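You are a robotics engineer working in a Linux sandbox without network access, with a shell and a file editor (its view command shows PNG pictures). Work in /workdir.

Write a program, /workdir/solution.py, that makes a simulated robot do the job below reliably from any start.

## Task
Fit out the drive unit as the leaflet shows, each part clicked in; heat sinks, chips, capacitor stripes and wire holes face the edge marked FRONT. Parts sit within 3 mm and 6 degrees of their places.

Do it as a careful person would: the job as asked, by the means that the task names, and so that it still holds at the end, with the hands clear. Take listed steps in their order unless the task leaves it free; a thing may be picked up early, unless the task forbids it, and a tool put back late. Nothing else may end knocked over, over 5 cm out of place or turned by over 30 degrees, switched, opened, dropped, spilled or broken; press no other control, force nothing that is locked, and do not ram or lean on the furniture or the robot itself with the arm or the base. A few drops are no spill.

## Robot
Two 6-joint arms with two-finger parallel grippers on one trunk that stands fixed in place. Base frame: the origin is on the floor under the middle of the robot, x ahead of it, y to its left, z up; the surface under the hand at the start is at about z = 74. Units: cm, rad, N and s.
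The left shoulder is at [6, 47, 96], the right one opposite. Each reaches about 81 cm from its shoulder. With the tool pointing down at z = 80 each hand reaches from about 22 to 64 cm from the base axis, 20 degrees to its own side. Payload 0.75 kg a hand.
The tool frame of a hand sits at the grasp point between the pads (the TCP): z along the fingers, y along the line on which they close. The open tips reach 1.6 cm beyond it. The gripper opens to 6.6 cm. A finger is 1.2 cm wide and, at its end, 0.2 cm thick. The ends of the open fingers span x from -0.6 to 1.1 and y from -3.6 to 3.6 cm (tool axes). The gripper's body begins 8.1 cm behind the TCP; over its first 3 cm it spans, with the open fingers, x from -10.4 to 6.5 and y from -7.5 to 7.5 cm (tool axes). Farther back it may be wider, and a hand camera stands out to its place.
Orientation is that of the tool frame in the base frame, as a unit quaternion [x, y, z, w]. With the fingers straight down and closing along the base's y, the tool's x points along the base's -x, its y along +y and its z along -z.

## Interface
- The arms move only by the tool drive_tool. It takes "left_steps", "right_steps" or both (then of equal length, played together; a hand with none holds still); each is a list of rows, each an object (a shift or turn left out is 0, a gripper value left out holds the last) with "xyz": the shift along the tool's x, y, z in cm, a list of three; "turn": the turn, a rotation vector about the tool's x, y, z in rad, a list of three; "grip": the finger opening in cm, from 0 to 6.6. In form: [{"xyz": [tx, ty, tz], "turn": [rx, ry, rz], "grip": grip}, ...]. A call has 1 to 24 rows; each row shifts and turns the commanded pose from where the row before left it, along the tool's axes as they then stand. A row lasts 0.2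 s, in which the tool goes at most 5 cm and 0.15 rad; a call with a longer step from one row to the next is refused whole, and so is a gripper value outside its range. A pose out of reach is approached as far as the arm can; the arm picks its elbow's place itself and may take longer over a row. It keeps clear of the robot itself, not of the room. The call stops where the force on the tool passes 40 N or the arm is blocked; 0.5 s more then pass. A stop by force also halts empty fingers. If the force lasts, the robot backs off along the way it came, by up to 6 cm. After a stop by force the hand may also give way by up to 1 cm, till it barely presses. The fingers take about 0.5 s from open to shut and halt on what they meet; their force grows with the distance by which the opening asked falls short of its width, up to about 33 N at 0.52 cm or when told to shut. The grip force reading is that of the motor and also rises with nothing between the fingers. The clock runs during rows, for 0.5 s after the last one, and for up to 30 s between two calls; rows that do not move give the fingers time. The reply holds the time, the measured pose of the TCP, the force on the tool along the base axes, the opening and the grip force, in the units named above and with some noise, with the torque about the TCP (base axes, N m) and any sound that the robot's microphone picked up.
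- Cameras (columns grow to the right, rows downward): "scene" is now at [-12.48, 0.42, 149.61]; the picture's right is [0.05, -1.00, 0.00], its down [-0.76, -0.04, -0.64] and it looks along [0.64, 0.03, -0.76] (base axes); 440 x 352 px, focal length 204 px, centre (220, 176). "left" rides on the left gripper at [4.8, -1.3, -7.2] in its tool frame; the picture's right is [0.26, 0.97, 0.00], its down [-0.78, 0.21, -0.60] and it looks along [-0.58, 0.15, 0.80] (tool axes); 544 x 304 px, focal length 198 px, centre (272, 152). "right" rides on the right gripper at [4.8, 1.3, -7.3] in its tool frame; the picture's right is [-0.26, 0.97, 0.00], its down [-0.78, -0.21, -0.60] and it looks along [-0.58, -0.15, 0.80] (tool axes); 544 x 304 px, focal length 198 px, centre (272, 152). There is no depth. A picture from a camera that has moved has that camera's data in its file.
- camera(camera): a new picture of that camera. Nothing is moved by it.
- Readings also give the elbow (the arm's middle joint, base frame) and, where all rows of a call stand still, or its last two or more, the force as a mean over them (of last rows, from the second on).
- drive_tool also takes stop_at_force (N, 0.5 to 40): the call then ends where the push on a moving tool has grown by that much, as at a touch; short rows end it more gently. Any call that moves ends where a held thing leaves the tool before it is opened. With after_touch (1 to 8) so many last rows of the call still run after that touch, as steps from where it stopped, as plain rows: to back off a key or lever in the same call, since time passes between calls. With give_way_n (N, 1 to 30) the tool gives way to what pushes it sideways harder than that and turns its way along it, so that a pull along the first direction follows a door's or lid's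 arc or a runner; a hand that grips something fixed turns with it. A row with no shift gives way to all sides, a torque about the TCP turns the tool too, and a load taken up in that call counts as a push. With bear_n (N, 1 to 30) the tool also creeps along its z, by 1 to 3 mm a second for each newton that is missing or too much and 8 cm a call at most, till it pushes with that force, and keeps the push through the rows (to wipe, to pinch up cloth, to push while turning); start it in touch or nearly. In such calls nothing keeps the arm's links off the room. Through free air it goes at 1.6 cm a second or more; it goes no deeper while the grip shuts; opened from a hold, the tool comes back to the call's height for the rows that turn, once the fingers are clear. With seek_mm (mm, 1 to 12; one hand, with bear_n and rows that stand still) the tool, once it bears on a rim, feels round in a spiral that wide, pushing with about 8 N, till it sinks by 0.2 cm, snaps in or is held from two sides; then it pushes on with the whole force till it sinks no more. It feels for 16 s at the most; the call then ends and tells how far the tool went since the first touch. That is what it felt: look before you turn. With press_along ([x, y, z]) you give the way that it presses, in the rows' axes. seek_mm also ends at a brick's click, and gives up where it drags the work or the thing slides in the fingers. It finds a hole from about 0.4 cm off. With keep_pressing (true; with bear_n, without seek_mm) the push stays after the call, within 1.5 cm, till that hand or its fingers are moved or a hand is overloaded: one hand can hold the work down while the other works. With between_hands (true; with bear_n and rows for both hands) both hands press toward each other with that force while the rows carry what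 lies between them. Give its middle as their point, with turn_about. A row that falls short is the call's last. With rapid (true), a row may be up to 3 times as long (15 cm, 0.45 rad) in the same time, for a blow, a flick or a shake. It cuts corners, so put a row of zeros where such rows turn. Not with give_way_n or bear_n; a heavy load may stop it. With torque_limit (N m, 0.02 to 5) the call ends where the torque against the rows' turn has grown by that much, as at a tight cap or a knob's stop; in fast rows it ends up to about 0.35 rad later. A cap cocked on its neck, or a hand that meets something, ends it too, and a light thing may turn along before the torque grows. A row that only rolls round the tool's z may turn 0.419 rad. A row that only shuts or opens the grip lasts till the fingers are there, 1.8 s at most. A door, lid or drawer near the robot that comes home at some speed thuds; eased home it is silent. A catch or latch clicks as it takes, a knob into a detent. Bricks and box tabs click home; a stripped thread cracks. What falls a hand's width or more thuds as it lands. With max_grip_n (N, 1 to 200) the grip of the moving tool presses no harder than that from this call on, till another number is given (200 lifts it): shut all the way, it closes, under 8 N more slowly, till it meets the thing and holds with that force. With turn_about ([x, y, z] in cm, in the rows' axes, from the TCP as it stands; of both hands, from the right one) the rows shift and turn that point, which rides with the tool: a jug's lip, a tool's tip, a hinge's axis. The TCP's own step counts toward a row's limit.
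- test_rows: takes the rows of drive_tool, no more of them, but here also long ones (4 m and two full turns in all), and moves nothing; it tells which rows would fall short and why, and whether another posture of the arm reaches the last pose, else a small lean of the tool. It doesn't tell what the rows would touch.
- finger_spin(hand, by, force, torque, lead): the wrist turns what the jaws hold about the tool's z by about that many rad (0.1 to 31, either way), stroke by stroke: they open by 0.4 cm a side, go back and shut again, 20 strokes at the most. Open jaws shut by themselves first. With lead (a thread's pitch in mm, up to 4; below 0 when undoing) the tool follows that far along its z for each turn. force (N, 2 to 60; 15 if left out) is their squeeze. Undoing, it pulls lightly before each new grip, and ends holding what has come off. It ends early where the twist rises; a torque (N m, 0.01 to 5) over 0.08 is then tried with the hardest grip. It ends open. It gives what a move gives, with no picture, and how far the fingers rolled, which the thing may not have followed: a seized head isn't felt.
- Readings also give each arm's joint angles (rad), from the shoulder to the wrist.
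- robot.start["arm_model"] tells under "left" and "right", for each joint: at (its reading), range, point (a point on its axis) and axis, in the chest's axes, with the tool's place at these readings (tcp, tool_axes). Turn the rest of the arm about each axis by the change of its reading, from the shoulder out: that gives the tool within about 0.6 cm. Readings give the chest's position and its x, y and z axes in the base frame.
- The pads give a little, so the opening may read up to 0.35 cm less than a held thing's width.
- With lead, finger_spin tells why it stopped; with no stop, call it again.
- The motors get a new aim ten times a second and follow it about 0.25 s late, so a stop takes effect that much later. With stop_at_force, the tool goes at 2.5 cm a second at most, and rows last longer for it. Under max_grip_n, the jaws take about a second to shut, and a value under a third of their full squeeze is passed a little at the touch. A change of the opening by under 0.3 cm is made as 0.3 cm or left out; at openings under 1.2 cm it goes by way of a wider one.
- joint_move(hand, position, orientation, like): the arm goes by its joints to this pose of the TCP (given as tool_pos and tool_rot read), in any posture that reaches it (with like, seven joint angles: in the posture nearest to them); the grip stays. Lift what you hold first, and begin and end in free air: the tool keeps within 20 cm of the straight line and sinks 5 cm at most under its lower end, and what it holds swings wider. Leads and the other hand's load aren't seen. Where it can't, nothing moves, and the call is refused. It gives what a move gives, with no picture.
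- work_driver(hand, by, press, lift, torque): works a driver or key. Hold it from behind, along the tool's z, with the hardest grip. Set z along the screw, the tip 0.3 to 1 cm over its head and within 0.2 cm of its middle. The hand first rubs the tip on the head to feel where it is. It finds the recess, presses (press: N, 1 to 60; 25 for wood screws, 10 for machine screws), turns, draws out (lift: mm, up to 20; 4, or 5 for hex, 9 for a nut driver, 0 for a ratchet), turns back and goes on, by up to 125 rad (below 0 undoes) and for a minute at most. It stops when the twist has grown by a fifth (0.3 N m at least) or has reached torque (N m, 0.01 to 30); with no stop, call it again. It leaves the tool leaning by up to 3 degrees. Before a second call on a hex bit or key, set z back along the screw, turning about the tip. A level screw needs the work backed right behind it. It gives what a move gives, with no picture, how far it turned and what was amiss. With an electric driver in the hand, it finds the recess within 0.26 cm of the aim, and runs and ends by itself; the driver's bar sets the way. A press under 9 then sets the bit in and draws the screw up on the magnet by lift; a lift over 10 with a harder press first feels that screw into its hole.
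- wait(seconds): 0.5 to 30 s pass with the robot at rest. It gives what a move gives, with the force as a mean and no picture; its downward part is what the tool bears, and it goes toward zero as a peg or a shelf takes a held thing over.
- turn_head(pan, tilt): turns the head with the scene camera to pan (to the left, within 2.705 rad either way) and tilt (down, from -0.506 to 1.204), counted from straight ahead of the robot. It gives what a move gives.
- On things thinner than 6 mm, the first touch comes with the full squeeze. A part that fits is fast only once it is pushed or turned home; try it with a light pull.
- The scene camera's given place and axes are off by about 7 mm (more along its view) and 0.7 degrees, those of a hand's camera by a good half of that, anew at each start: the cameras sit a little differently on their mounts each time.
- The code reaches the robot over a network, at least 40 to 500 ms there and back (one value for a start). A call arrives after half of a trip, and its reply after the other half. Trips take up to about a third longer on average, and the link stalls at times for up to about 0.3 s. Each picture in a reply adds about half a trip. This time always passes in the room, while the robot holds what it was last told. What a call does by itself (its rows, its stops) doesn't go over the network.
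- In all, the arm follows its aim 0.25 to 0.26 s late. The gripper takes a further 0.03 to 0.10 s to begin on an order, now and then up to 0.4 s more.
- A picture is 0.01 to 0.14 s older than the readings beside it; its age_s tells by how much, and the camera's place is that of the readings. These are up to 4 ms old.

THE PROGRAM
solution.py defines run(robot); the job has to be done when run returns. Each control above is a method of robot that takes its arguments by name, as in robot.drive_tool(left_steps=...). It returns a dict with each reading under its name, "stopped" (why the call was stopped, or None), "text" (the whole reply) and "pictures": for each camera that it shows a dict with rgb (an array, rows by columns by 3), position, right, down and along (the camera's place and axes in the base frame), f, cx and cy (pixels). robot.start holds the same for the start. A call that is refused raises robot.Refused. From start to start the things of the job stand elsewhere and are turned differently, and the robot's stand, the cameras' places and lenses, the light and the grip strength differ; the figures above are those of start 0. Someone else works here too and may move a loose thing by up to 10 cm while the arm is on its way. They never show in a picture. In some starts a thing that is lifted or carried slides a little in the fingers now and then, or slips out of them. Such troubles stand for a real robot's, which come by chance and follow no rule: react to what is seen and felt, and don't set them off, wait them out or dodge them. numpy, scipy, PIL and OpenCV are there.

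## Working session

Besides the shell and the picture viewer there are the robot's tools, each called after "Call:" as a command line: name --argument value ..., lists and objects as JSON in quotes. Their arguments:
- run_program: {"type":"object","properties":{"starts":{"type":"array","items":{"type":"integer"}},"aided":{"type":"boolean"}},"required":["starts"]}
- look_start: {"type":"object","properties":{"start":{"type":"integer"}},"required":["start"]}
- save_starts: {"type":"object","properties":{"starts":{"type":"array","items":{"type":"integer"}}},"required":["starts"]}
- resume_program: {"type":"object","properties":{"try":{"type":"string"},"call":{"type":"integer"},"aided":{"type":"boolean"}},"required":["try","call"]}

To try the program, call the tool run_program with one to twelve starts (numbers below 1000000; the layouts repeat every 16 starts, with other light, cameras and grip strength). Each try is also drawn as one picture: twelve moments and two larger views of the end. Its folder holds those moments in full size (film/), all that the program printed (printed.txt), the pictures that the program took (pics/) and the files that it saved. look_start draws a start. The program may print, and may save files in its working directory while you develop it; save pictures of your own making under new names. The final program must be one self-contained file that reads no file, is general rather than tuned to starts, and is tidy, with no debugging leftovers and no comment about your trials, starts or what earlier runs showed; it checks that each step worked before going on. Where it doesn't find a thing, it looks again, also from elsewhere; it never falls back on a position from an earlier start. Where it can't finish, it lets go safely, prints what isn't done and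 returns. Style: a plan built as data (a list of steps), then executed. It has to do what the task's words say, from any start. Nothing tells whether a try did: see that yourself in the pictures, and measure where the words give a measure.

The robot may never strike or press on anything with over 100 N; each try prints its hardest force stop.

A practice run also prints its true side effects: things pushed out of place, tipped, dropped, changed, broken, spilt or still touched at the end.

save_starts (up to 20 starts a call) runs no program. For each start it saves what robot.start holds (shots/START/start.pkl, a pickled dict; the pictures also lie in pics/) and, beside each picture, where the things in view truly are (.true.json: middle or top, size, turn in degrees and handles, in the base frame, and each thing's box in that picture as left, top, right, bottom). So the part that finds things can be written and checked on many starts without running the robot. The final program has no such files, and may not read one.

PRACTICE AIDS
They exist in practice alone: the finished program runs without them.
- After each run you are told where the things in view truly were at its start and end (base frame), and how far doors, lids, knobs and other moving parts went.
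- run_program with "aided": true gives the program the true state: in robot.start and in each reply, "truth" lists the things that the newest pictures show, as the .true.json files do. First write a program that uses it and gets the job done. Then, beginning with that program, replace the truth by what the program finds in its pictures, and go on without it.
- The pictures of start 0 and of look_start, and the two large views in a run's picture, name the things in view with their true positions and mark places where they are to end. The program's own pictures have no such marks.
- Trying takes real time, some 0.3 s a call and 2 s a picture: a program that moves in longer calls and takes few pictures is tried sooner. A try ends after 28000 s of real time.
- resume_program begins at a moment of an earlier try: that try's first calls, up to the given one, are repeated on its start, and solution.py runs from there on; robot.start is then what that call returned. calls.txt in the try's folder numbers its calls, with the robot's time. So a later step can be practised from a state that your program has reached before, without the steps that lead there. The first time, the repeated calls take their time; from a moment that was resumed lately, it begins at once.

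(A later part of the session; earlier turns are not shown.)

```bash
cd /workdir && wc -l src/*.py && cat src/a_geom.py src/b_shapes.py src/b_things.py
```

```text
   104 src/a_geom.py
    76 src/b_shapes.py
   176 src/b_things.py
   239 src/c_vision.py
   131 src/d_arm.py
   185 src/e_room.py
   219 src/e_scan.py
   220 src/f_body.py
   285 src/g_eyes.py
   226 src/h_plan.py
   239 src/i_work.py
  2100 total
"""Fits out the drive unit: finds each part, brings it to its socket and clicks it in."""
import itertools
from collections import Counter, namedtuple
from contextlib import suppress
from copy import copy
from functools import cached_property, lru_cache, partial

import cv2
import numpy as np
from scipy import sparse
from scipy.spatial.distance import cdist
from scipy.spatial.transform import Rotation

cv2.setNumThreads(1)

# ---------------------------------------------------------------- geometry (cm, rad; poses are 4 x 4)

X, Y, Z = np.eye(3)
DEG = np.pi / 180
norm = np.linalg.norm


def rot_x(a):
    c, s = np.cos(a), np.sin(a)
    return np.array([[1, 0, 0], [0, c, -s], [0, s, c]])


def rot_y(a):
    c, s = np.cos(a), np.sin(a)
    return np.array([[c, 0, s], [0, 1, 0], [-s, 0, c]])


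def rot_z(a):
    c, s = np.cos(a), np.sin(a)
    return np.array([[c, -s, 0], [s, c, 0], [0, 0, 1]])


def rot_of(vector):
    return cv2.Rodrigues(np.asarray(vector, float))[0]


def vector_of(rot):
    return Rotation.from_matrix(rot).as_rotvec()


def pose_of(place=(0, 0, 0), rot=None):
    pose = np.eye(4)
    pose[:3, 3] = place
    if rot is not None:
        pose[:3, :3] = rot
    return pose


def inverse(pose):
    return pose_of(-pose[:3, 3] @ pose[:3, :3], pose[:3, :3].T)


def carry(pose, points):
    return np.asarray(points) @ pose[:3, :3].T + pose[:3, 3]


def shifted(pose, shift):
    return pose_of(pose[:3, 3] + shift, pose[:3, :3])


def level(pose):
    """The nearest pose that stands flat on the table."""
    return pose_of((*pose[:2, 3], TABLE), rot_z(np.arctan2(pose[1, 0], pose[0, 0])))


def stepped(pose, step):
    """The pose after a shift and a turn along its own axes."""
    return pose @ pose_of(step[:3], rot_of(step[3:]))


def step_between(start, end):
    rel = inverse(start) @ end
    return np.r_[rel[:3, 3], vector_of(rel[:3, :3])]


def apart(a, b):
    """Distance and angle between two poses."""
    step = step_between(a, b)
    return norm(step[:3]), norm(step[3:])


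def cross_matrix(v):
    return np.array([[0, -v[2], v[1]], [v[2], 0, -v[0]], [-v[1], v[0], 0]])


def adjoint(pose):
    """Turns a small step along the axes of a pose into one along the axes of its parent frame."""
    out = np.zeros((6, 6))
    out[:3, :3] = out[3:, 3:] = pose[:3, :3]
    out[:3, 3:] = cross_matrix(pose[:3, 3]) @ pose[:3, :3]
    return out


def belief(rot, shift, turn):
    """Information matrix of a pose with spreads given along the axes of its parent frame."""
    both = adjoint(pose_of(rot=rot))
    return both.T @ np.diag(np.r_[shift * np.ones(3), turn * np.ones(3)] ** -2.0) @ both


# ---------------------------------------------------------------- what the things look like

PAINT = dict(
    mat=(94, 118, 127), pcb=(60, 104, 62), black=(58, 59, 56), white=(200, 198, 182), gold=(190, 160, 75),
    steel=(170, 172, 153), leaf=(58, 112, 62), green=(78, 140, 80), orange=(200, 116, 52), red=(162, 51, 42),
    yellow=(192, 165, 42), blue=(48, 82, 138), navy=(56, 78, 116), tan=(132, 120, 82), copper=(150, 115, 48),
    hole=(20, 19, 16), sleeve=(54, 70, 76), fin=(80, 81, 76))


class Shape:
    """A surface made of painted quadrilaterals; those of one patch share a shade."""

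    def __init__(self):
        self.quads, self.patch, self.paints, self.dims = [], [], [], []

    def add(self, quads, paint, dim=1.0):
        self.quads += list(quads)
        self.patch += [len(self.paints)] * len(quads)
        self.paints.append(paint)
        self.dims.append(dim)

    def band(self, lower, upper, paint, share=1, dim=1.0):
        """The skin between two loops that run anticlockwise."""
        quads = np.stack([lower, np.roll(lower, -1, 0), np.roll(upper, -1, 0), upper], 1)
        for i in range(0, len(quads), share):
            self.add(quads[i:i + share], paint, dim)

    def cap(self, loop, paint, dim=1.0):
        last = len(loop) - 1
        self.add([loop[[i, i + 1, last - i - 1, last - i]] for i in range(len(loop) // 2 - 1)], paint, dim)

    def box(self, x, y, size, bottom, top, paint, lid=None):
        lower, upper = oblong(x, y, size, bottom), oblong(x, y, size, top)
        self.band(lower, upper, paint)
        self.cap(upper, lid or paint)
        self.cap(lower[::-1], paint)

    def well(self, outer, inner, top, paint, share=1):
        """A wall on the loop outer, round a floor whose edge is the loop inner."""
        rims = [loop * (1, 1, 0) + top * Z for loop in (outer, inner)]
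        self.band(outer, rims[0], paint, share)
        self.band(rims[0], rims[1], paint, len(outer))
        self.band(rims[1], inner, paint, share, 0.85)
        self.cap(inner, paint, 0.85)

    def join(self, other, pose):
        self.quads += list(carry(pose, other.quads))
        self.patch += list(other.patch + len(self.paints))
        self.paints += other.paints
        self.dims += other.dims

    def done(self, bevel=0.0):
        """Bevelled edges make a thing look smaller by that share."""
        q = np.array(self.quads, float)
        q -= bevel * (q - (q.min((0, 1)) + q.max((0, 1))) / 2)
        self.quads, self.patch = q, np.array(self.patch)
        normals = np.zeros((len(self.paints), 3))
        np.add.at(normals, self.patch, np.cross(q[:, 2] - q[:, 0], q[:, 3] - q[:, 1]))
        self.normals = normals / (norm(normals, axis=1, keepdims=True) + 1e-9)
        self.colours = np.array([PAINT[p] for p in self.paints]) * np.array(self.dims)[:, None]
        self.low, self.high = q.min((0, 1)), q.max((0, 1))
        self.middle = (self.low + self.high) / 2
        self.corners = np.array(list(itertools.product(*zip(self.low, self.high))))
        return self


def oblong(x, y, size, z):
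    return np.array([[-.5, -.5, 0], [.5, -.5, 0], [.5, .5, 0], [-.5, .5, 0]]) * (*size, 0) + (x, y, z)


def circle(x, y, radius, z, n=20):
    a = np.arange(n) * 2 * np.pi / n
    radius = radius * np.sqrt(2 * np.pi / n / np.sin(2 * np.pi / n))
    return np.c_[x + radius * np.cos(a), y + radius * np.sin(a), np.full(n, z)]


def front_face(x, y, width, bottom, top):
    return np.array([[-.5, 0, bottom], [.5, 0, bottom], [.5, 0, top], [-.5, 0, top]]) * (width, 0, 1) + (x, y, 0)


def card_shape(length, paint):
    shape = Shape()
    shape.box(0, 0, (length, 0.24), 1.0, 5.2, paint)
    shape.box(0, 0, (length - 1.4, 0.24), 0, 1.0, paint)
    if paint == 'tan':
        shape.box(0, -0.245, (4.2, 0.25), 1.9, 5.0, 'fin', 'white')
        for x in np.linspace(-2.03, 2.03, 9):
            shape.box(x, -0.745, (0.16, 0.75), 1.9, 5.0, 'fin', 'white')
    else:
        shape.box(-1.25, -0.26, (2.05, 0.28), 2.25, 4.3, 'black')
        shape.box(1.5, -0.26, (1.9, 0.28), 3.3, 4.3, 'black')
    return shape.done(0.012)


def relay_shape():
    shape = Shape()
    shape.box(0, 0, (1.8, 2.8), 0.6, 3.6, 'orange')
    for x, y in itertools.product((-0.46, 0.46), (-0.92, 0.92)):
        shape.box(x, y, (0.5, 0.1), 0, 0.6, 'steel')
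    return shape.done()


def capacitor_shape():
    shape = Shape()
    loops = [np.roll(circle(0, 0, radius, z, 16), 5, 0) for radius, z in ((1.23, 0), (1.23, 3.86), (1.12, 3.98), (0.98, 3.98))]
    for lower, upper, paint, share in zip(loops, loops[1:], ('sleeve', 'black', 'black'), (2, 4, 16)):
        shape.band(lower, upper, paint, share)
    shape.paints[0] = 'steel'
    shape.cap(loops[-1], 'steel')
    shape.cap(loops[0][::-1], 'black')
    shape.box(0, -0.84, (0.95, 0.7), 3.9, 4.0, 'steel', 'white')
    return shape.done()


def choke_shape():
    shape = Shape()
    shape.box(0, 0, (2.8, 2.8), 0, 0.88, 'black')
    loops = [circle(0, 0, radius, z) for radius, z in ((1.25, 0.88), (1.25, 2.09), (0.52, 2.14))]
    shape.band(*loops[:2], 'copper', 2, 0.7)
    shape.band(*loops[1:], 'copper', 4)
    shape.cap(loops[2], 'hole')
    wire = np.array([[(x, -0.07, z), (x, 0.07, z)] for x, z in ((1.31, 0.88), (1.31, 2.15), (0.52, 2.2))])
    for lower, upper, dim in zip(wire, wire[1:], (0.4, 0.7)):
        for angles in np.split(0.046 + np.arange(24) * np.pi / 12, 8):
            shape.add([np.vstack([lower, upper[::-1]]) @ rot_z(-angle) for angle in angles], 'copper', dim)
    return shape.done()


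def fuse_shape(paint):
    shape = Shape()
    shape.box(0, 0, (2.9, 0.86), 1.2, 3.3, paint)
    for x in (-0.83, 0.83):
        shape.box(x, 0, (0.85, 0.2), 0, 1.2, 'steel')
    return shape.done(0.02)


def block_shape(ways):
    shape = Shape()
    shape.box(0, 0, (0.76 * ways + 0.2, 1.8), 0, 2.58, 'green')
    for x in (np.arange(ways) - (ways - 1) / 2) * 0.76:
        shape.cap(circle(x, 0.26, 0.23, 2.6, 8), 'steel')
        shape.add([front_face(x, -0.91, 0.46, 1.3, 2.05)], 'hole')
    return shape.done()


def tray_shape():
    shape = Shape()
    shape.box(0, 0, (21.2, 21.6), 0, 1.3, 'black')
    for side in (-1, 1):
        shape.box(11.25 * side, 0, (1.3, 21.6), 0, 0.4, 'black')
        for y in (-10.2, 10.2):
            shape.cap(circle(11.2 * side, y, 0.35, 0.55, 8), 'steel')
    return shape.done()


def leaflet_shape():
    shape = Shape()
    shape.add([[(0, 21, 0), (0, -21, 0), (13.2, -21, 26.5), (13.2, 21, 26.5)]], 'white')
    return shape.done()


def finger_loops(gap, side):
    """Sections through a finger in the tool's frame, from its tip back."""
    z = np.array([1.6, -1.0, -2.4, -3.2, -4.0, -4.6, -5.2, -5.7, -6.2, -6.8, -9.0])
    near = [0.735, 1.305, 1.604, 1.778, 1.918, 2.617, 2.746, 2.507, 1.951, 2.091, 1.082]
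    far = -0.215 - 0.333 * (1.6 - z)
    inner, outer = -0.014 + 0.089 * (1.6 - z), np.minimum(0.134 + 0.403 * (1.6 - z), 2.465)
    return [oblong((a + b) / 2, side * (gap + c + d) / 2, (a - b, d - c), h)
            for a, b, c, d, h in zip(near, far, inner, outer, z)]


def hand_shape(gap, sections=11, part=None, hold=None):
    """The fingers, from their tips back to a section, with what they hold."""
    shape = Shape()
    for side in (1, -1):
        loops = finger_loops(gap, side)[:sections]
        for upper, lower in zip(loops, loops[1:]):
            shape.band(lower, upper, 'black')
        shape.cap(loops[0], 'black')
    if part:
        shape.join(part.shape, hold)
    return shape.done()


# ---------------------------------------------------------------- the job

TABLE, PCB, FLOOR, SLOT_FLOOR = 74.0, 2.4, 2.6, 0.4
TIP = np.array([0.26, 0, 1.6])
TRAY, LEAFLET = tray_shape(), leaflet_shape()
Socket = namedtuple('Socket', 'outer inner top paint contacts')
Kind = namedtuple('Kind', 'sort shape paint turns socket')
Step = namedtuple('Step', 'part x y')

KINDS = {
    'power card': Kind('card', card_shape(5.4, 'tan'), 'tan', 1, Socket((4.95, 1.2), (4.32, 0.54), 3.5, 'black', 0)),
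    'control card': Kind('card', card_shape(6.2, 'navy'), 'navy', 1, Socket((5.78, 1.2), (5.1, 0.54), 3.5, 'white', 0)),
    'relay': Kind('relay', relay_shape(), 'orange', 2, Socket((2.33, 3.32), (2.0, 3.0), 3.9, 'black', 0.45)),
    'capacitor': Kind('capacitor', capacitor_shape(), 'sleeve', 1, Socket((3.04, 3.04), (2.62, 2.62), 3.35, 'black', 0.62)),
    'choke': Kind('choke', choke_shape(), 'copper', 4, Socket((3.4, 3.4), (2.94, 2.94), 3.2, 'white', 0.7))}
for colour in ('blue', 'red', 'yellow'):
    KINDS[f'{colour} fuse'] = Kind('fuse', fuse_shape(colour), colour, 2, Socket((3.34, 1.14), (2.74, 0.52), 3.8, 'black', 0))
for count in (2, 3, 4, 5):
    KINDS[f'{count}-way terminal block'] = Kind('block', block_shape(count), 'green', 1, Socket(
        (0.76 * count + 0.74, 2.34), (0.76 * count + 0.4, 2.0), 3.4, 'leaf', 0.19 * count + 0.05))

# The leaflet's steps. Places are in the board's frame: x to the right seen from FRONT, y to the back.
PLAN = [
    Step('power card', -10.0, 7.2), Step('power card', -3.4, 7.2), Step('power card', 3.2, 7.2),
    Step('control card', 10.1, 7.2),
    Step('relay', -11.0, 2.2), Step('relay', -6.2, 2.2), Step('relay', -1.4, 2.2),
    Step('capacitor', 4.5, 2.4), Step('capacitor', 10.3, 2.4),
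    Step('choke', 4.5, -2.4), Step('choke', 10.3, -2.4),
    Step('blue fuse', -11.0, -2.5), Step('red fuse', -6.2, -2.5), Step('yellow fuse', -1.4, -2.5),
    Step('3-way terminal block', -10.8, -7.2), Step('5-way terminal block', -4.0, -7.2),
    Step('2-way terminal block', 2.5, -7.2), Step('4-way terminal block', 9.0, -7.2)]


def twins_of(kind):
    """The turns after which a part is the same as before."""
    return np.array([pose_of(rot=rot_z(2 * np.pi * i / kind.turns)) for i in range(kind.turns)])


def seat_of(step):
    return pose_of((step.x, step.y, FLOOR))


@lru_cache(None)
def board_shape(filled=()):
    """The drive unit with the parts of these steps in it."""
    shape = Shape()
    loops = [oblong(0, 0, size, z) for size, z in (
        ((27.7, 19.2), 1.0), ((27.7, 19.2), PCB - 0.2), ((27.56, 19.08), PCB - 0.2), ((27.56, 19.08), PCB))]
    for lower, upper, paint in zip(loops, loops[1:], ('fin', 'steel', 'leaf')):
        shape.band(lower, upper, paint)
    shape.cap(loops[-1], 'pcb')
    for x, y in itertools.product((-13.2, 0, 13.2), (-9.0, 9.0)):
        shape.band(circle(x, y, 0.29, PCB + 0.03, 8), circle(x, y, 0.1, PCB + 0.03, 8), 'steel', 8)
    for step in PLAN:
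        kind, (_, x, y) = KINDS[step.part], step
        outer, inner, top, paint, contacts = kind.socket
        if kind.sort == 'capacitor':
            shape.well(circle(x, y, outer[0] / 2, PCB), circle(x, y, inner[0] / 2, FLOOR - 0.04), top, paint, 4)
            shape.box(x, y - 1.69, (0.96, 0.79), PCB, 3.44, 'white')
        else:
            shape.well(oblong(x, y, outer, PCB), oblong(x, y, inner, FLOOR - 0.04), top, paint)
        if contacts:
            shape.add([oblong(x + side * contacts, y, (0.33, 0.83), FLOOR - 0.02) for side in (-1, 1)], 'gold')
        if step in filled:
            shape.join(kind.shape, seat_of(step))
    return shape.done()
```

```bash
cd /workdir && cat src/c_vision.py src/d_arm.py src/e_room.py
```

```text
# ---------------------------------------------------------------- drawing shapes and fitting them to pictures


def runs_of(counts):
    """For runs of these lengths: the run of each element and its place in that run."""
    run = np.repeat(np.arange(len(counts), dtype=np.int32), counts)
    return run, np.arange(len(run), dtype=np.int32) - np.repeat((np.cumsum(counts) - counts).astype(np.int32), counts)


def draw(quads, f, cx, cy, width, height):
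    """Per pixel the nearest quadrilateral (counted from 1, 0 for none) and its inverse depth."""
    normals = np.cross(quads[:, 2] - quads[:, 0], quads[:, 3] - quads[:, 1])
    offsets = (normals * quads.mean(1)).sum(1)
    shown = np.flatnonzero((offsets < -1e-6) & (quads[..., 2].max(1) > 0.3))
    quads, planes = quads[shown], normals[shown] / offsets[shown, None]
    edges = np.cross(quads, np.roll(quads, -1, 1)) + (1e-18, 0, -1e-12)
    ahead = quads[..., 2].min(1) > 0.05
    v = f * quads[..., 1] / np.maximum(quads[..., 2], 0.05) + cy - 0.5
    first = np.where(ahead, np.ceil(v.min(1)), 0).clip(0, height).astype(int)
    last = np.where(ahead, np.ceil(v.max(1)), height).clip(0, height).astype(int)
    face, row = runs_of(last - first)
    row = row + first[face]
    y = (row + 0.5 - cy) / f
    a, b, c = edges.T[:, :, face]
    cut = -(b * y + c) / a * f + cx - 0.5
    left = np.ceil(np.where(a < 0, cut, 0).max(0, initial=0).clip(0, width)).astype(int)
    right = np.ceil(np.where(a > 0, cut, width).min(0, initial=width).clip(0, width)).astype(int)
    counts = np.maximum(right - left, 0)
    along = runs_of(counts)[1]
    plane = planes[face] * 2.0 ** 19
    start = plane[:, 0] * (left + 0.5 - cx) / f + plane[:, 1] * y + plane[:, 2]
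    near = np.repeat(start.astype('f'), counts) + np.repeat((plane[:, 0] / f).astype('f'), counts) * along.astype('f')
    packed = (near.clip(0, 2 ** 20 - 1).astype(np.int32) << 11) + np.repeat((shown[face] + 1).astype(np.int32), counts)
    canvas = np.zeros(height * width, np.int32)
    np.maximum.at(canvas, np.repeat(row * width + left, counts) + along, packed)
    canvas = canvas.reshape(height, width)
    return canvas & 2047, (canvas >> 11).astype('f') / 2 ** 19


def blur(image, sigma):
    size = 2 * int(2.5 * sigma + 0.5) + 1
    return cv2.GaussianBlur(image, (size, size), sigma)


def grow(image, by):
    return cv2.dilate(image, np.ones((2 * by + 1, 2 * by + 1), np.uint8))


def shrink(image, by):
    height, width = image.shape[0] // by, image.shape[1] // by
    return cv2.resize(image[:height * by, :width * by], (width, height), interpolation=cv2.INTER_AREA)


def spread(image, weight):
    """Carries the colours of the weighted pixels smoothly over the whole image."""
    small = shrink(np.dstack([image * weight[..., None], weight]), 2)
    field = blur(small, 1.0) + 0.02 * blur(small, 4.0) + 1e-4 * (small.mean((0, 1)) + 1e-6)
    return cv2.resize(field[..., :3] / field[..., 3:], image.shape[1::-1])


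def detail(image):
    return blur(image, 0.7) - blur(image, 2.5)


class View:
    """A picture with its camera; free is 1 where the camera's own fingers are not in the way."""

    def __init__(self, picture):
        self.rgb = np.ascontiguousarray(picture['rgb'], np.uint8)
        self.f, self.cx, self.cy = picture['f'], picture['cx'], picture['cy']
        axes = np.array([picture['right'], picture['down'], picture['along']]).T
        self.pose = pose_of(picture['position'], rot_of(vector_of(axes)))
        self.height, self.width = self.rgb.shape[:2]
        self.free = np.ones((self.height, self.width), 'f')

    def pixels(self, points):
        """Picture places of points in the camera's frame."""
        return points[..., :2] / np.maximum(points[..., 2:], 0.3) * self.f + (self.cx, self.cy)

    def places(self, pixels, height):
        """Where the rays through picture places meet a level plane."""
        flat = (np.asarray(pixels) - (self.cx, self.cy)) / self.f
        rays = flat @ self.pose[:3, :2].T + self.pose[:3, 2]
        return self.pose[:3, 3] + rays * (height - self.pose[2, 3]) / np.minimum(rays[..., 2:], -1e-3)

    def window(self, points, scale, margin=7):
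        """Left, top, right and bottom round points, in pixels that are scale times as wide."""
        uv = self.pixels(points) / scale
        size = (self.width // scale, self.height // scale)
        return np.r_[np.clip(uv.min(0) - margin, 0, size), np.clip(uv.max(0) + margin + 1, 0, size)].astype(int)

    def draw(self, quads):
        return draw(quads, self.f, self.cx, self.cy, self.width, self.height)

    def without(self, hidden):
        """This view with more of it hidden."""
        view = copy(self)
        view.free = self.free * (1 - grow(hidden.astype('f'), 1))
        return view


class Sketch:
    """A shape drawn into a window of a view, with its shades matched to what the view shows."""

    def __init__(self, view, shape, pose, scale, window, trust=6.0):
        left, top, right, bottom = window
        width, height = right - left, bottom - top
        self.f, self.cx, self.cy = view.f / scale, view.cx / scale - left, view.cy / scale - top
        self.size = width, height
        self.fine = 3 if width * height < 16000 else 2
        part = np.s_[top * scale:bottom * scale, left * scale:right * scale]
        self.seen = shrink(view.rgb[part].astype('f'), scale)
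        shares, self.near = self.shares(shape, pose)
        glossy = np.array([0] + [p == 'pcb' for p in shape.paints], 'f')
        outside, gloss = (shares @ np.c_[np.eye(len(glossy), 1, dtype='f'), glossy]).T.reshape(2, height, width)
        self.inside = 1 - outside
        self.free = 1 - grow((shrink(view.free[part], scale) < 0.99).astype('f'), 1)
        self.ground = np.zeros_like(self.seen)
        for area in (outside, gloss):
            if area.any():
                self.ground += area[..., None] * spread(self.seen, (grow(1 - area, 1) < 0.01) * self.free)
        up = shape.normals @ (view.pose[2, :3] @ pose[:3, :3])
        guess = np.vstack([np.zeros(3), shape.colours * (0.58 + 0.42 * up.clip(-0.3, 1))[:, None]]).astype('f')
        solid = ((self.inside - gloss > 0.9) * self.free).ravel()
        gain = (solid @ self.seen.reshape(-1, 3).sum(1) + 3e3) / (solid @ (shares @ guess.sum(1)) + 3e3)
        painted = (1 - glossy)[:, None] * (np.arange(len(glossy)) > 0)[:, None]
        self.guess = guess * np.float32(np.clip(gain, 0.6, 1.5)) * painted
        self.colours = self.guess.copy()
        self.counts = (shares.T @ self.free.ravel())[:, None]
        for _ in range(3 if trust < np.inf else 0):
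            miss = (self.seen - self.paint(shares)) * self.free[..., None]
            pull = shares.T @ miss.reshape(-1, 3) + trust * (self.guess - self.colours)
            self.colours += painted * pull / (self.counts + trust)
        self.drawn = self.paint(shares)
        self.drawn += (self.seen - self.drawn) * (1 - self.free[..., None])

    def shares(self, shape, pose):
        """How much of each pixel is ground and each patch; and each pixel's inverse depth."""
        (width, height), n = self.size, self.fine
        quads, patch = carry(pose, shape.quads), np.r_[0, shape.patch + 1]
        faces, near = draw(quads, self.f * n, self.cx * n, self.cy * n, width * n, height * n)
        labels = patch.astype(np.int32)[faces.reshape(height, n, width, n).transpose(0, 2, 1, 3).ravel()]
        parts = (np.full(len(labels), 1 / n ** 2, 'f'), labels, np.arange(0, len(labels) + 1, n * n, dtype=np.int32))
        return sparse.csr_matrix(parts, shape=(width * height, len(shape.paints) + 1)), grow(near, 1)[1::n, 1::n]

    def paint(self, shares):
        return blur((shares @ self.colours).reshape(self.seen.shape) + self.ground, 0.55)

    def slopes(self, pose):
        """The telling pixels, their points on the shape and how their colours change with the pose."""
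        self.model = detail(self.drawn)
        du, dv = (cv2.Sobel(self.model, -1, *d, ksize=1, scale=0.5) for d in ((1, 0), (0, 1)))
        near = grow(self.near, 1)
        near = np.where(near > 0, near, grow(near, 2))
        usable = (near > 0) & (grow(1 - self.free, 1) == 0) & (cv2.transform(du * du + dv * dv, np.ones((1, 3))) > 1.0)
        usable[:2] = usable[-2:] = usable[:, :2] = usable[:, -2:] = False
        v, u = np.nonzero(usable)
        thin = len(u) // 6000 + 1
        v, u = v[::thin], u[::thin]
        rays = np.c_[(u + 0.5 - self.cx) / self.f, (v + 0.5 - self.cy) / self.f, np.ones(len(u))]
        points = carry(inverse(pose), rays / near[v, u, None])
        flows = [(pose[i, :3] - rays[:, i, None] * pose[2, :3]) * (self.f * near[v, u, None]) for i in (0, 1)]
        flow_u, flow_v = (np.hstack([flow, np.cross(points, flow)]).astype('f')[:, None] for flow in flows)
        return v, u, points, du[v, u, :, None] * flow_u + dv[v, u, :, None] * flow_v


class Fit:
    """The pose of a shape in a camera's frame, the information on it and how well the picture agrees (0 to 1)."""

    def __init__(self, view, shape, pose, scales, prior, expected=None):
        self.pose, self.info, self.match, self.sketch = pose, np.zeros((6, 6)), 0.0, None
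        expected = pose if expected is None else expected
        for scale in scales:
            window = view.window(carry(self.pose, shape.corners), scale)
            if min(window[2:] - window[:2]) < 8:
                return
            self.sketch = Sketch(view, shape, self.pose, scale, window, 6.0 if scale == 1 else 20.0)
            self.improve(self.sketch, prior, expected)

    def improve(self, sketch, prior, expected):
        v, u, points, slopes = sketch.slopes(self.pose)
        if len(u) < 12:
            self.match = 0.0
            return
        seen, wanted, flat = detail(sketch.seen), sketch.model[v, u], slopes.reshape(-1, 6)
        plot = np.zeros(sketch.free.shape, 'f')
        plot[v, u] = 1
        density = cv2.blur(plot, (5, 5))[v, u]
        for _ in range(5):
            p = carry(self.pose, points)
            places = p[:, :2] / p[:, 2:] * sketch.f + (sketch.cx - 0.5, sketch.cy - 0.5)
            found = cv2.remap(seen, places.astype('f')[None], None, cv2.INTER_LINEAR)[0]
            miss = found - wanted
            plot[v, u] = np.einsum('ij,ij->i', miss, miss)
            weight = 0.15 / (12 + cv2.blur(plot, (5, 5))[v, u] / density)
            weighted = flat * np.repeat(weight, 3)[:, None]
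            self.info = (weighted.T @ flat).astype(float)
            pull = prior @ step_between(self.pose, expected) - weighted.T @ miss.ravel()
            self.pose = stepped(self.pose, np.linalg.solve(self.info + prior, pull))
        even = 1 / (150 + blur(cv2.transform(sketch.model ** 2, np.ones((1, 3))), 2.0)[v, u, None])
        self.match = float((even * found * wanted).sum() / np.sqrt((even * found ** 2).sum() * (even * wanted ** 2).sum() + 1e-9))

    def evidence(self):
        """How much of the picture's fine detail the shape accounts for."""
        if self.sketch is None:
            return 0.0
        seen = detail(self.sketch.seen)
        plain, rest = (np.log(40 + (d * d).sum(2)) for d in (seen, seen - self.sketch.model))
        return float(((plain - rest) * (grow(self.sketch.inside, 3) > 0) * (1 - grow(1 - self.sketch.free, 2))).sum())


def slide(view, shape, pose, scale, reach, rolls=(0,)):
    """Turns a pose about the camera to where the shape, slid by up to reach pixels, agrees best."""
    best = (-np.inf, pose)
    pad = int(reach / scale) + 1
    for roll in rolls:
        middle = carry(pose, (shape.low + shape.high) / 2)
        rolled = pose_of(rot=rot_of(middle / norm(middle) * roll)) @ pose
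        window = view.window(carry(rolled, shape.corners), scale, pad + 3)
        if min(window[2:] - window[:2]) < 8:
            continue
        sketch = Sketch(view, shape, rolled, scale, window, np.inf)
        free = 1 - grow(1 - sketch.free, 1)
        v, u = np.nonzero(sketch.inside * free)
        if len(u) < 5:
            continue
        seen, drawn = (d * (free / np.sqrt(blur((d * d).sum(2), 2.0) + 100))[..., None]
                       for d in (detail(sketch.seen), detail(sketch.drawn)))
        drawn *= grow(sketch.inside, 2)[..., None]
        scores = cv2.matchTemplate(np.pad(seen, ((pad, pad), (pad, pad), (0, 0))), drawn, cv2.TM_CCORR)
        scores /= (drawn ** 2).sum() + 1e-6
        _, score, _, at = cv2.minMaxLoc(scores)
        if score > best[0]:
            a = np.array([u.mean() + 0.5 - sketch.cx, v.mean() + 0.5 - sketch.cy, sketch.f])
            b = a + (at[0] - pad, at[1] - pad, 0)
            best = (score, pose_of(rot=rot_of(np.cross(a, b) / norm(a) / norm(b))) @ rolled)
    return best


# ---------------------------------------------------------------- the arms

UPPER_ARM, FOREARM, HAND = 30.594, 30.0, 20.0
OPEN = 6.6
DOWN = np.diag([-1.0, 1.0, -1.0])
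# Waist, upper arm from the vertical, elbow bend, forearm roll, wrist pitch, wrist spin.
LOWEST = np.array([-2.0, -0.9, 0.36, -2.85, 0.25, -2.88])
HIGHEST = np.array([2.0, 1.385, 2.8, 2.85, 2.06, 2.88])
# How far each joint trails its command.
PLAY = np.array([0.0021, 0.016, 0.0065, 0.0025, 0.0025, 0.002])
# In N cm for each rad.
STIFFNESS = np.array([150, 275, 320, 130, 140, 50]) * 100.0
# Spreads of an arm's errors: six joint zeros, the place of its base, the seat of its gripper.
ARM_SPREADS = np.r_[0.012, 0.012, 0.015, 0.05, 0.05, 0.05, 0.6, 0.6, 0.6, 0.15, 0.1, 0.15, 0.006, 0.006, 0.006]


def turns(axis, angles):
    """Rotations about the x, y or z axis (0, 1, 2) for an array of angles."""
    i, j = (axis + 1) % 3, (axis + 2) % 3
    out = np.zeros(np.shape(angles) + (3, 3))
    out[..., axis, axis] = 1
    out[..., i, i] = out[..., j, j] = np.cos(angles)
    out[..., j, i] = np.sin(angles)
    out[..., i, j] = -out[..., j, i]
    return out


def poses_of(places, rots):
    out = np.zeros(np.broadcast_shapes(np.shape(places)[:-1], np.shape(rots)[:-2]) + (4, 4))
    out[..., :3, :3], out[..., :3, 3], out[..., 3, 3] = rots, places, 1
    return out


def slack(joints):
    """How far the joints stay within their working ranges; below 0 they are outside."""
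    return np.minimum(joints - LOWEST, HIGHEST - joints).min(-1)


class Arm:
    """One arm. Poses are true ones, except aim and reading, which are as the motors count."""

    def __init__(self, name, start):
        self.name, self.side = name, 1 if name == 'left' else -1
        self.shoulder = np.array([6.0, 47.0 * self.side, 96.0])
        self.errors = np.zeros(len(ARM_SPREADS))
        self.note(start)
        self.aim, self.strain = self.reading, np.zeros(6)
        along, right = np.array([-0.577, 0.153 * self.side, 0.8023]), np.array([0.2563 * self.side, 0.9666, 0])
        self.mount = pose_of((4.82, -1.28 * self.side, -7.25), rot_of(vector_of(np.c_[right, np.cross(along, right), along])))
        self.part = self.hold = None

    def note(self, reply):
        turn = Rotation.from_quat(reply[f'{self.name}_tool_rot'])
        self.reading = pose_of(reply[f'{self.name}_tool_pos'], turn.as_matrix())
        self.gap = reply[f'{self.name}_finger_gap']

    def links(self, joints):
        """Elbow, wrist and tool pose for joint angles."""
        waist, upper, bend, roll, pitch, spin = np.moveaxis(joints, -1, 0)
        base = turns(2, waist)
        fore = base @ turns(1, upper + bend)
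        rot = fore @ turns(2, roll) @ turns(1, pitch) @ turns(2, spin)
        elbow = self.shoulder + UPPER_ARM * (base @ turns(1, upper))[..., 2]
        wrist = elbow + FOREARM * fore[..., 2]
        return elbow, wrist, poses_of(wrist + HAND * rot[..., 2], rot)

    def angles(self, poses):
        """Joint angles of a faultless arm for tool poses; out of reach, the elbow is straight."""
        wrist = poses[..., :3, 3] - HAND * poses[..., :3, 2] - self.shoulder
        span = norm(wrist, axis=-1)
        waist = np.arctan2(wrist[..., 1], wrist[..., 0])
        bend = np.arccos(np.clip((span ** 2 - UPPER_ARM ** 2 - FOREARM ** 2) / (2 * UPPER_ARM * FOREARM), -1, 1))
        upper = np.arccos(wrist[..., 2] / span) - np.arctan2(FOREARM * np.sin(bend), UPPER_ARM + FOREARM * np.cos(bend))
        rest = np.swapaxes(turns(2, waist) @ turns(1, upper + bend), -1, -2) @ poses[..., :3, :3]
        return np.stack([waist, upper, bend, np.arctan2(rest[..., 1, 2], rest[..., 0, 2]),
                         np.arccos(rest[..., 2, 2].clip(-1, 1)), np.arctan2(rest[..., 2, 1], -rest[..., 2, 0])], -1)

    def joints_for(self, poses):
        """True joint angles for true tool poses."""
        return self.angles(pose_of(-self.errors[6:9]) @ poses @ inverse(stepped(np.eye(4), self.errors[9:])))

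    def counted(self, joints):
        """The pose that the motors count at true joint angles."""
        return self.links(joints - self.errors[:6])[2]

    def truly(self, reading, errors=None):
        errors = self.errors if errors is None else errors
        return stepped(shifted(self.links(self.angles(reading) + errors[:6])[2], errors[6:9]), errors[9:])

    @property
    def pose(self):
        return self.truly(self.reading)

    @property
    def joints(self):
        return self.angles(self.reading) + self.errors[:6]

    def slopes(self, point):
        """How a point of the hand moves with each joint."""
        places = self.links(self.joints + 1e-4 * np.eye(7, 6, -1))[2][:, :3] @ np.r_[point, 1]
        return (places[1:] - places[0]).T / 1e-4

    def change_for(self, point, shift):
        """Joint changes that shift a point of the hand a little and spare the joints with much friction."""
        slopes = self.slopes(point)[:len(shift)]
        shares = slopes * (1, len(shift) - 2, 0, 0.3, 1, 0)
        return np.linalg.solve(shares @ slopes.T + 2 * np.eye(len(shift)), shift) @ shares

    def fingers(self, view, mount=None):
        quads = carry(inverse(self.mount if mount is None else mount), hand_shape(self.gap).quads)
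        return (view.draw(quads)[0] > 0).astype('f')

    def find_mount(self, views):
        """Finds where the camera sits on the gripper from the outline of the fingers in several views."""
        images = [blur(view.rgb.astype('f'), 0.6) for view in views]
        lit = [(a.max(2) > 125) | ((a.max(2) - a.min(2) > 24) & (a.max(2) > 80)) for a in images]
        dark = cv2.morphologyEx((np.mean(lit, 0) < 0.2).astype('f'), cv2.MORPH_OPEN, np.ones((3, 3)))
        weights = np.zeros((views[0].height // 2, views[0].width // 2), 'f')
        weights[:120] = shrink(grow(self.fingers(views[0]), 16), 2)[:120]
        weights[:, 70:200] *= 2.5
        prior, step = 3 / np.repeat((0.3, 0.005), 3) ** 2, np.zeros(6)
        for sigma in (6, 6, 4, 3, 2, 2, 1.2, 1.2, 1.2):
            drawn, *others = (blur(shrink(self.fingers(views[0], stepped(self.mount, step + d)), 2), sigma).ravel()
                              for d in np.eye(7, 6, -1) * np.repeat((0.04, 0.004), 3))
            slopes = (np.array(others) - drawn) / np.repeat((0.04, 0.004), 3)[:, None]
            miss = blur(shrink(dark, 2), sigma).ravel() - drawn
            weighted = slopes * weights.ravel() / (1 + (miss / 0.3) ** 2)
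            step += np.linalg.solve(weighted @ slopes.T + np.diag(prior), weighted @ miss - prior * step)
        self.mount = stepped(self.mount, step)


# ---------------------------------------------------------------- keeping clear

Box = namedtuple('Box', 'pose half')


def box_of(pose, low, high):
    low, high = np.asarray(low, float), np.asarray(high, float)
    return Box(pose @ pose_of((low + high) / 2), (high - low) / 2)


def boxes_of(kind, pose):
    low, high = kind.shape.low, kind.shape.high
    if kind.sort == 'card':
        return [box_of(pose, (low[0], -high[1], 0), high), box_of(pose, low + (0.6, 0, 1.9), high - (0.6, 0, 0.2))]
    return [box_of(pose, low, high)]


BENCH = box_of(np.eye(4), (-50, -150, 0), (150, 150, TABLE))
STAND = box_of(np.eye(4), (-40, -70, 80), (17, 70, 84.5))
CLUTTER = box_of(np.eye(4), (-50, -150, 0), (150, 150, TABLE + 4))


def distances(box, points):
    """How far points lie outside a box; inside, below 0."""
    beyond = np.abs((points - box.pose[:3, 3]) @ box.pose[:3, :3]) - box.half
    return norm(np.maximum(beyond, 0), axis=-1) + np.minimum(beyond.max(-1), 0)


def clearance(boxes, balls, far=3.0):
    """The least gap, up to far, between the boxes and each set of balls (x, y, z, radius)."""
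    flat = balls.reshape(-1, 4)
    gaps = np.full(len(flat), far)
    low, high = (np.ascontiguousarray((flat[:, :3] + sign * (flat[:, 3:] + far)).T) for sign in (-1, 1))
    for box in boxes:
        middle, extent = box.pose[:3, 3:], (np.abs(box.pose[:3, :3]) @ box.half)[:, None]
        near = np.flatnonzero(((low < middle + extent) & (high > middle - extent)).all(0))
        gaps[near] = np.minimum(gaps[near], distances(box, flat[near, :3]) - flat[near, 3])
    return gaps.reshape(balls.shape[:-1]).min(-1, initial=far)


def gap_between(balls, others):
    """The least gap between each set of balls and one other set."""
    return (cdist(balls.reshape(-1, 4)[:, :3], others[:, :3]) - others[:, 3] - balls.reshape(-1, 4)[:, 3:]).reshape(
        balls.shape[:-2] + (-1,)).min(-1)


def placed(poses, balls):
    middles = balls[..., :3] @ np.swapaxes(poses[..., :3, :3], -1, -2) + poses[..., None, :3, 3]
    return np.concatenate([middles, np.broadcast_to(balls[..., 3:], middles.shape[:-1] + (1,))], -1)


@lru_cache(None)
def shut_hand(side):
    """Balls that cover the gripper, with a margin round its body but none at the fingertips, and how they open."""
    balls = [(x, 0, z, 3.9, 0) for x in (-8.3, -4.5) for z in (-11.2, -13.5)]
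    balls += [(0, y, -10.4, 3.4, 0) for y in (-5.6, -2.8, 0, 2.8, 5.6)]
    balls += [(5.2, -1.4 * side, -8.6, 2.1, 0), (3.5, -0.8 * side, -11.5, 2.8, 0), (0, 0, -14, 4.2, 0), (0, 0, -17, 4.2, 0)]
    loops = finger_loops(0, 1)
    for loop in [loops[0] + (loops[1] - loops[0]) * t for t in (0, 0.25, 0.5, 0.75, 1, 1.3)] + loops[2:10:2]:
        points = np.vstack([loop, (loop[0] + loop[1]) / 2, (loop[2] + loop[3]) / 2])
        balls += [(x, y * finger, z, 0.05 * (1.6 - z), finger / 2) for x, y, z in points for finger in (1, -1)]
    return np.array(balls)[:, :4], np.array(balls)[:, 4:] * (0, 1, 0, 0)


BODY, TIPS = np.s_[:13], np.s_[13:85]


def hand_balls(side, gaps, which=np.s_[:]):
    balls, opening = shut_hand(side)
    return balls[which] + np.asarray(gaps)[..., None, None] * opening[which]


def part_balls(shape):
    grid = np.array(list(itertools.product(*np.linspace(shape.low, shape.high, 3).T)))
    return np.c_[grid, np.zeros(len(grid))]


def link_balls(arm, joints):
    elbow, wrist, _ = arm.links(joints)
    middles = [arm.shoulder + (elbow - arm.shoulder) * t for t in (0.6, 0.8)]
    middles = np.stack(middles + [elbow + (wrist - elbow) * t for t in np.linspace(0, 1, 7)], -2)
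    return np.concatenate([middles, np.full(middles.shape[:-1] + (1,), 5.5)], -1)


def arm_balls(arm, joints, gap):
    """Balls that cover an arm, its gripper and what it holds."""
    balls = hand_balls(arm.side, gap)
    if arm.part:
        balls = np.vstack([balls, placed(arm.hold, part_balls(arm.part.shape))])
    return np.concatenate([placed(pose_of(arm.errors[6:9]) @ arm.links(joints)[2], balls), link_balls(arm, joints)], -2)


class Part:
    """A loose part with its pose and the information on that pose."""

    def __init__(self, name, pose, info):
        self.name, self.pose, self.info = name, pose, info
        self.kind, self.shape = KINDS[name], KINDS[name].shape
        self.score, self.rivals, self.looks, self.sunk = 0.0, [], 0, 0.0

    @property
    def middle(self):
        return carry(self.pose, self.shape.middle)

    def turned(self, angle):
        return pose_of(self.middle, rot_z(angle)) @ pose_of(-self.middle) @ self.pose

    def like(self, other, angle, height=0.35):
        return (self.name == other.name and abs(self.middle[2] - other.middle[2]) < height
                and min(apart(pose, other.pose)[1] for pose in self.pose @ twins_of(self.kind)) < angle)


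class Room:
    """What is known about the things on the bench."""

    def __init__(self):
        self.board = self.tray = None
        self.leaflet, self.parts, self.filled = [], [], ()

    def supports(self, without=None):
        """Boxes for what a part can lie on."""
        boxes = [BENCH]
        if self.tray is not None:
            boxes += [box_of(self.tray, (-x, -10.8, 0), (x, 10.8, z)) for x, z in ((10.6, 1.3), (11.9, 0.4))]
        if self.board is not None:
            boxes.append(box_of(self.board, (-13.9, -9.65, 0), (13.9, 9.65, PCB)))
            for step in PLAN:
                kind, seat = KINDS[step.part], self.board @ seat_of(step)
                x, y = np.array(kind.socket.outer) / 2
                boxes.append(box_of(seat, (-x, -y, -0.2), (x, y, kind.socket.top - FLOOR)))
                if step in self.filled and step is not without:
                    boxes += boxes_of(kind, seat)
        return boxes

    def boxes(self, without=None):
        loose = [box for part in self.parts if part is not without for box in boxes_of(part.kind, part.pose)]
        return [STAND] + self.leaflet + self.supports(without) + loose

    def heights(self, places):
        """The height of the support at each place."""
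        tops = np.full(len(places), TABLE)
        for box in self.supports():
            over = (np.abs((places - box.pose[:3, 3]) @ box.pose[:3, :2]) < box.half[:2]).all(1)
            tops = np.maximum(tops, over * (box.pose[2, 3] + box.half[2]))
        return tops

    def lying(self, name, pose):
        """A part at a rough pose; it may lean where its support is uneven."""
        kind = KINDS[name]
        middle = kind.shape.middle
        uneven = np.ptp(self.heights(carry(pose, middle + 1.1 * (part_balls(kind.shape)[:, :3] - middle)))) > 0.1
        lean = 0.2 if uneven or kind.sort == 'card' else 0.008
        info = belief(pose[:3, :3], (0.6, 0.6, 0.4 if uneven else 0.2), (lean, lean, 0.2))
        if kind.sort == 'card' and pose[2, 2] > 0.9:
            info = belief(np.eye(3), (0.6, 0.6, 0.2), (0.02, 0.005, 0.2))
        about = adjoint(pose_of(-middle))
        return Part(name, pose, about.T @ info @ about)

    def add(self, part):
        """Lists a part as resting on its support, and keeps how much lower it was seen."""
        corners = carry(part.pose, part.shape.quads.reshape(-1, 3))
        sunk = (np.minimum(self.heights(corners), self.heights(0.6 * corners + 0.4 * part.middle)) - corners[:, 2]).max()
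        if part.kind.sort == 'card' and part.pose[2, 2] > 0.9:
            sunk = TABLE + SLOT_FLOOR - part.pose[2, 3]
        part.sunk = sunk if abs(sunk) < 1.2 else 0.0
        for rival in part.rivals:
            rival.pose = shifted(rival.pose, part.sunk * Z)
        self.parts.append(part)

    def off_board(self, places):
        """How far places lie beside the board."""
        return distances(box_of(self.board, (-14, -10, -50), (14, 10, 50)), places)

    def shape(self):
        shape = Shape()
        shape.cap(oblong(50, 0, (200, 300), TABLE), 'mat')
        shape.band(*(carry(self.board, oblong(0, 0, size, z)) for size, z in (((28.5, 20), 0), ((27.7, 19.2), 1))), 'fin')
        shape.join(board_shape(self.filled), self.board)
        if self.tray is not None:
            shape.join(TRAY, self.tray)
        for part in self.parts:
            shape.join(part.shape, part.pose)
        return shape.done()
```

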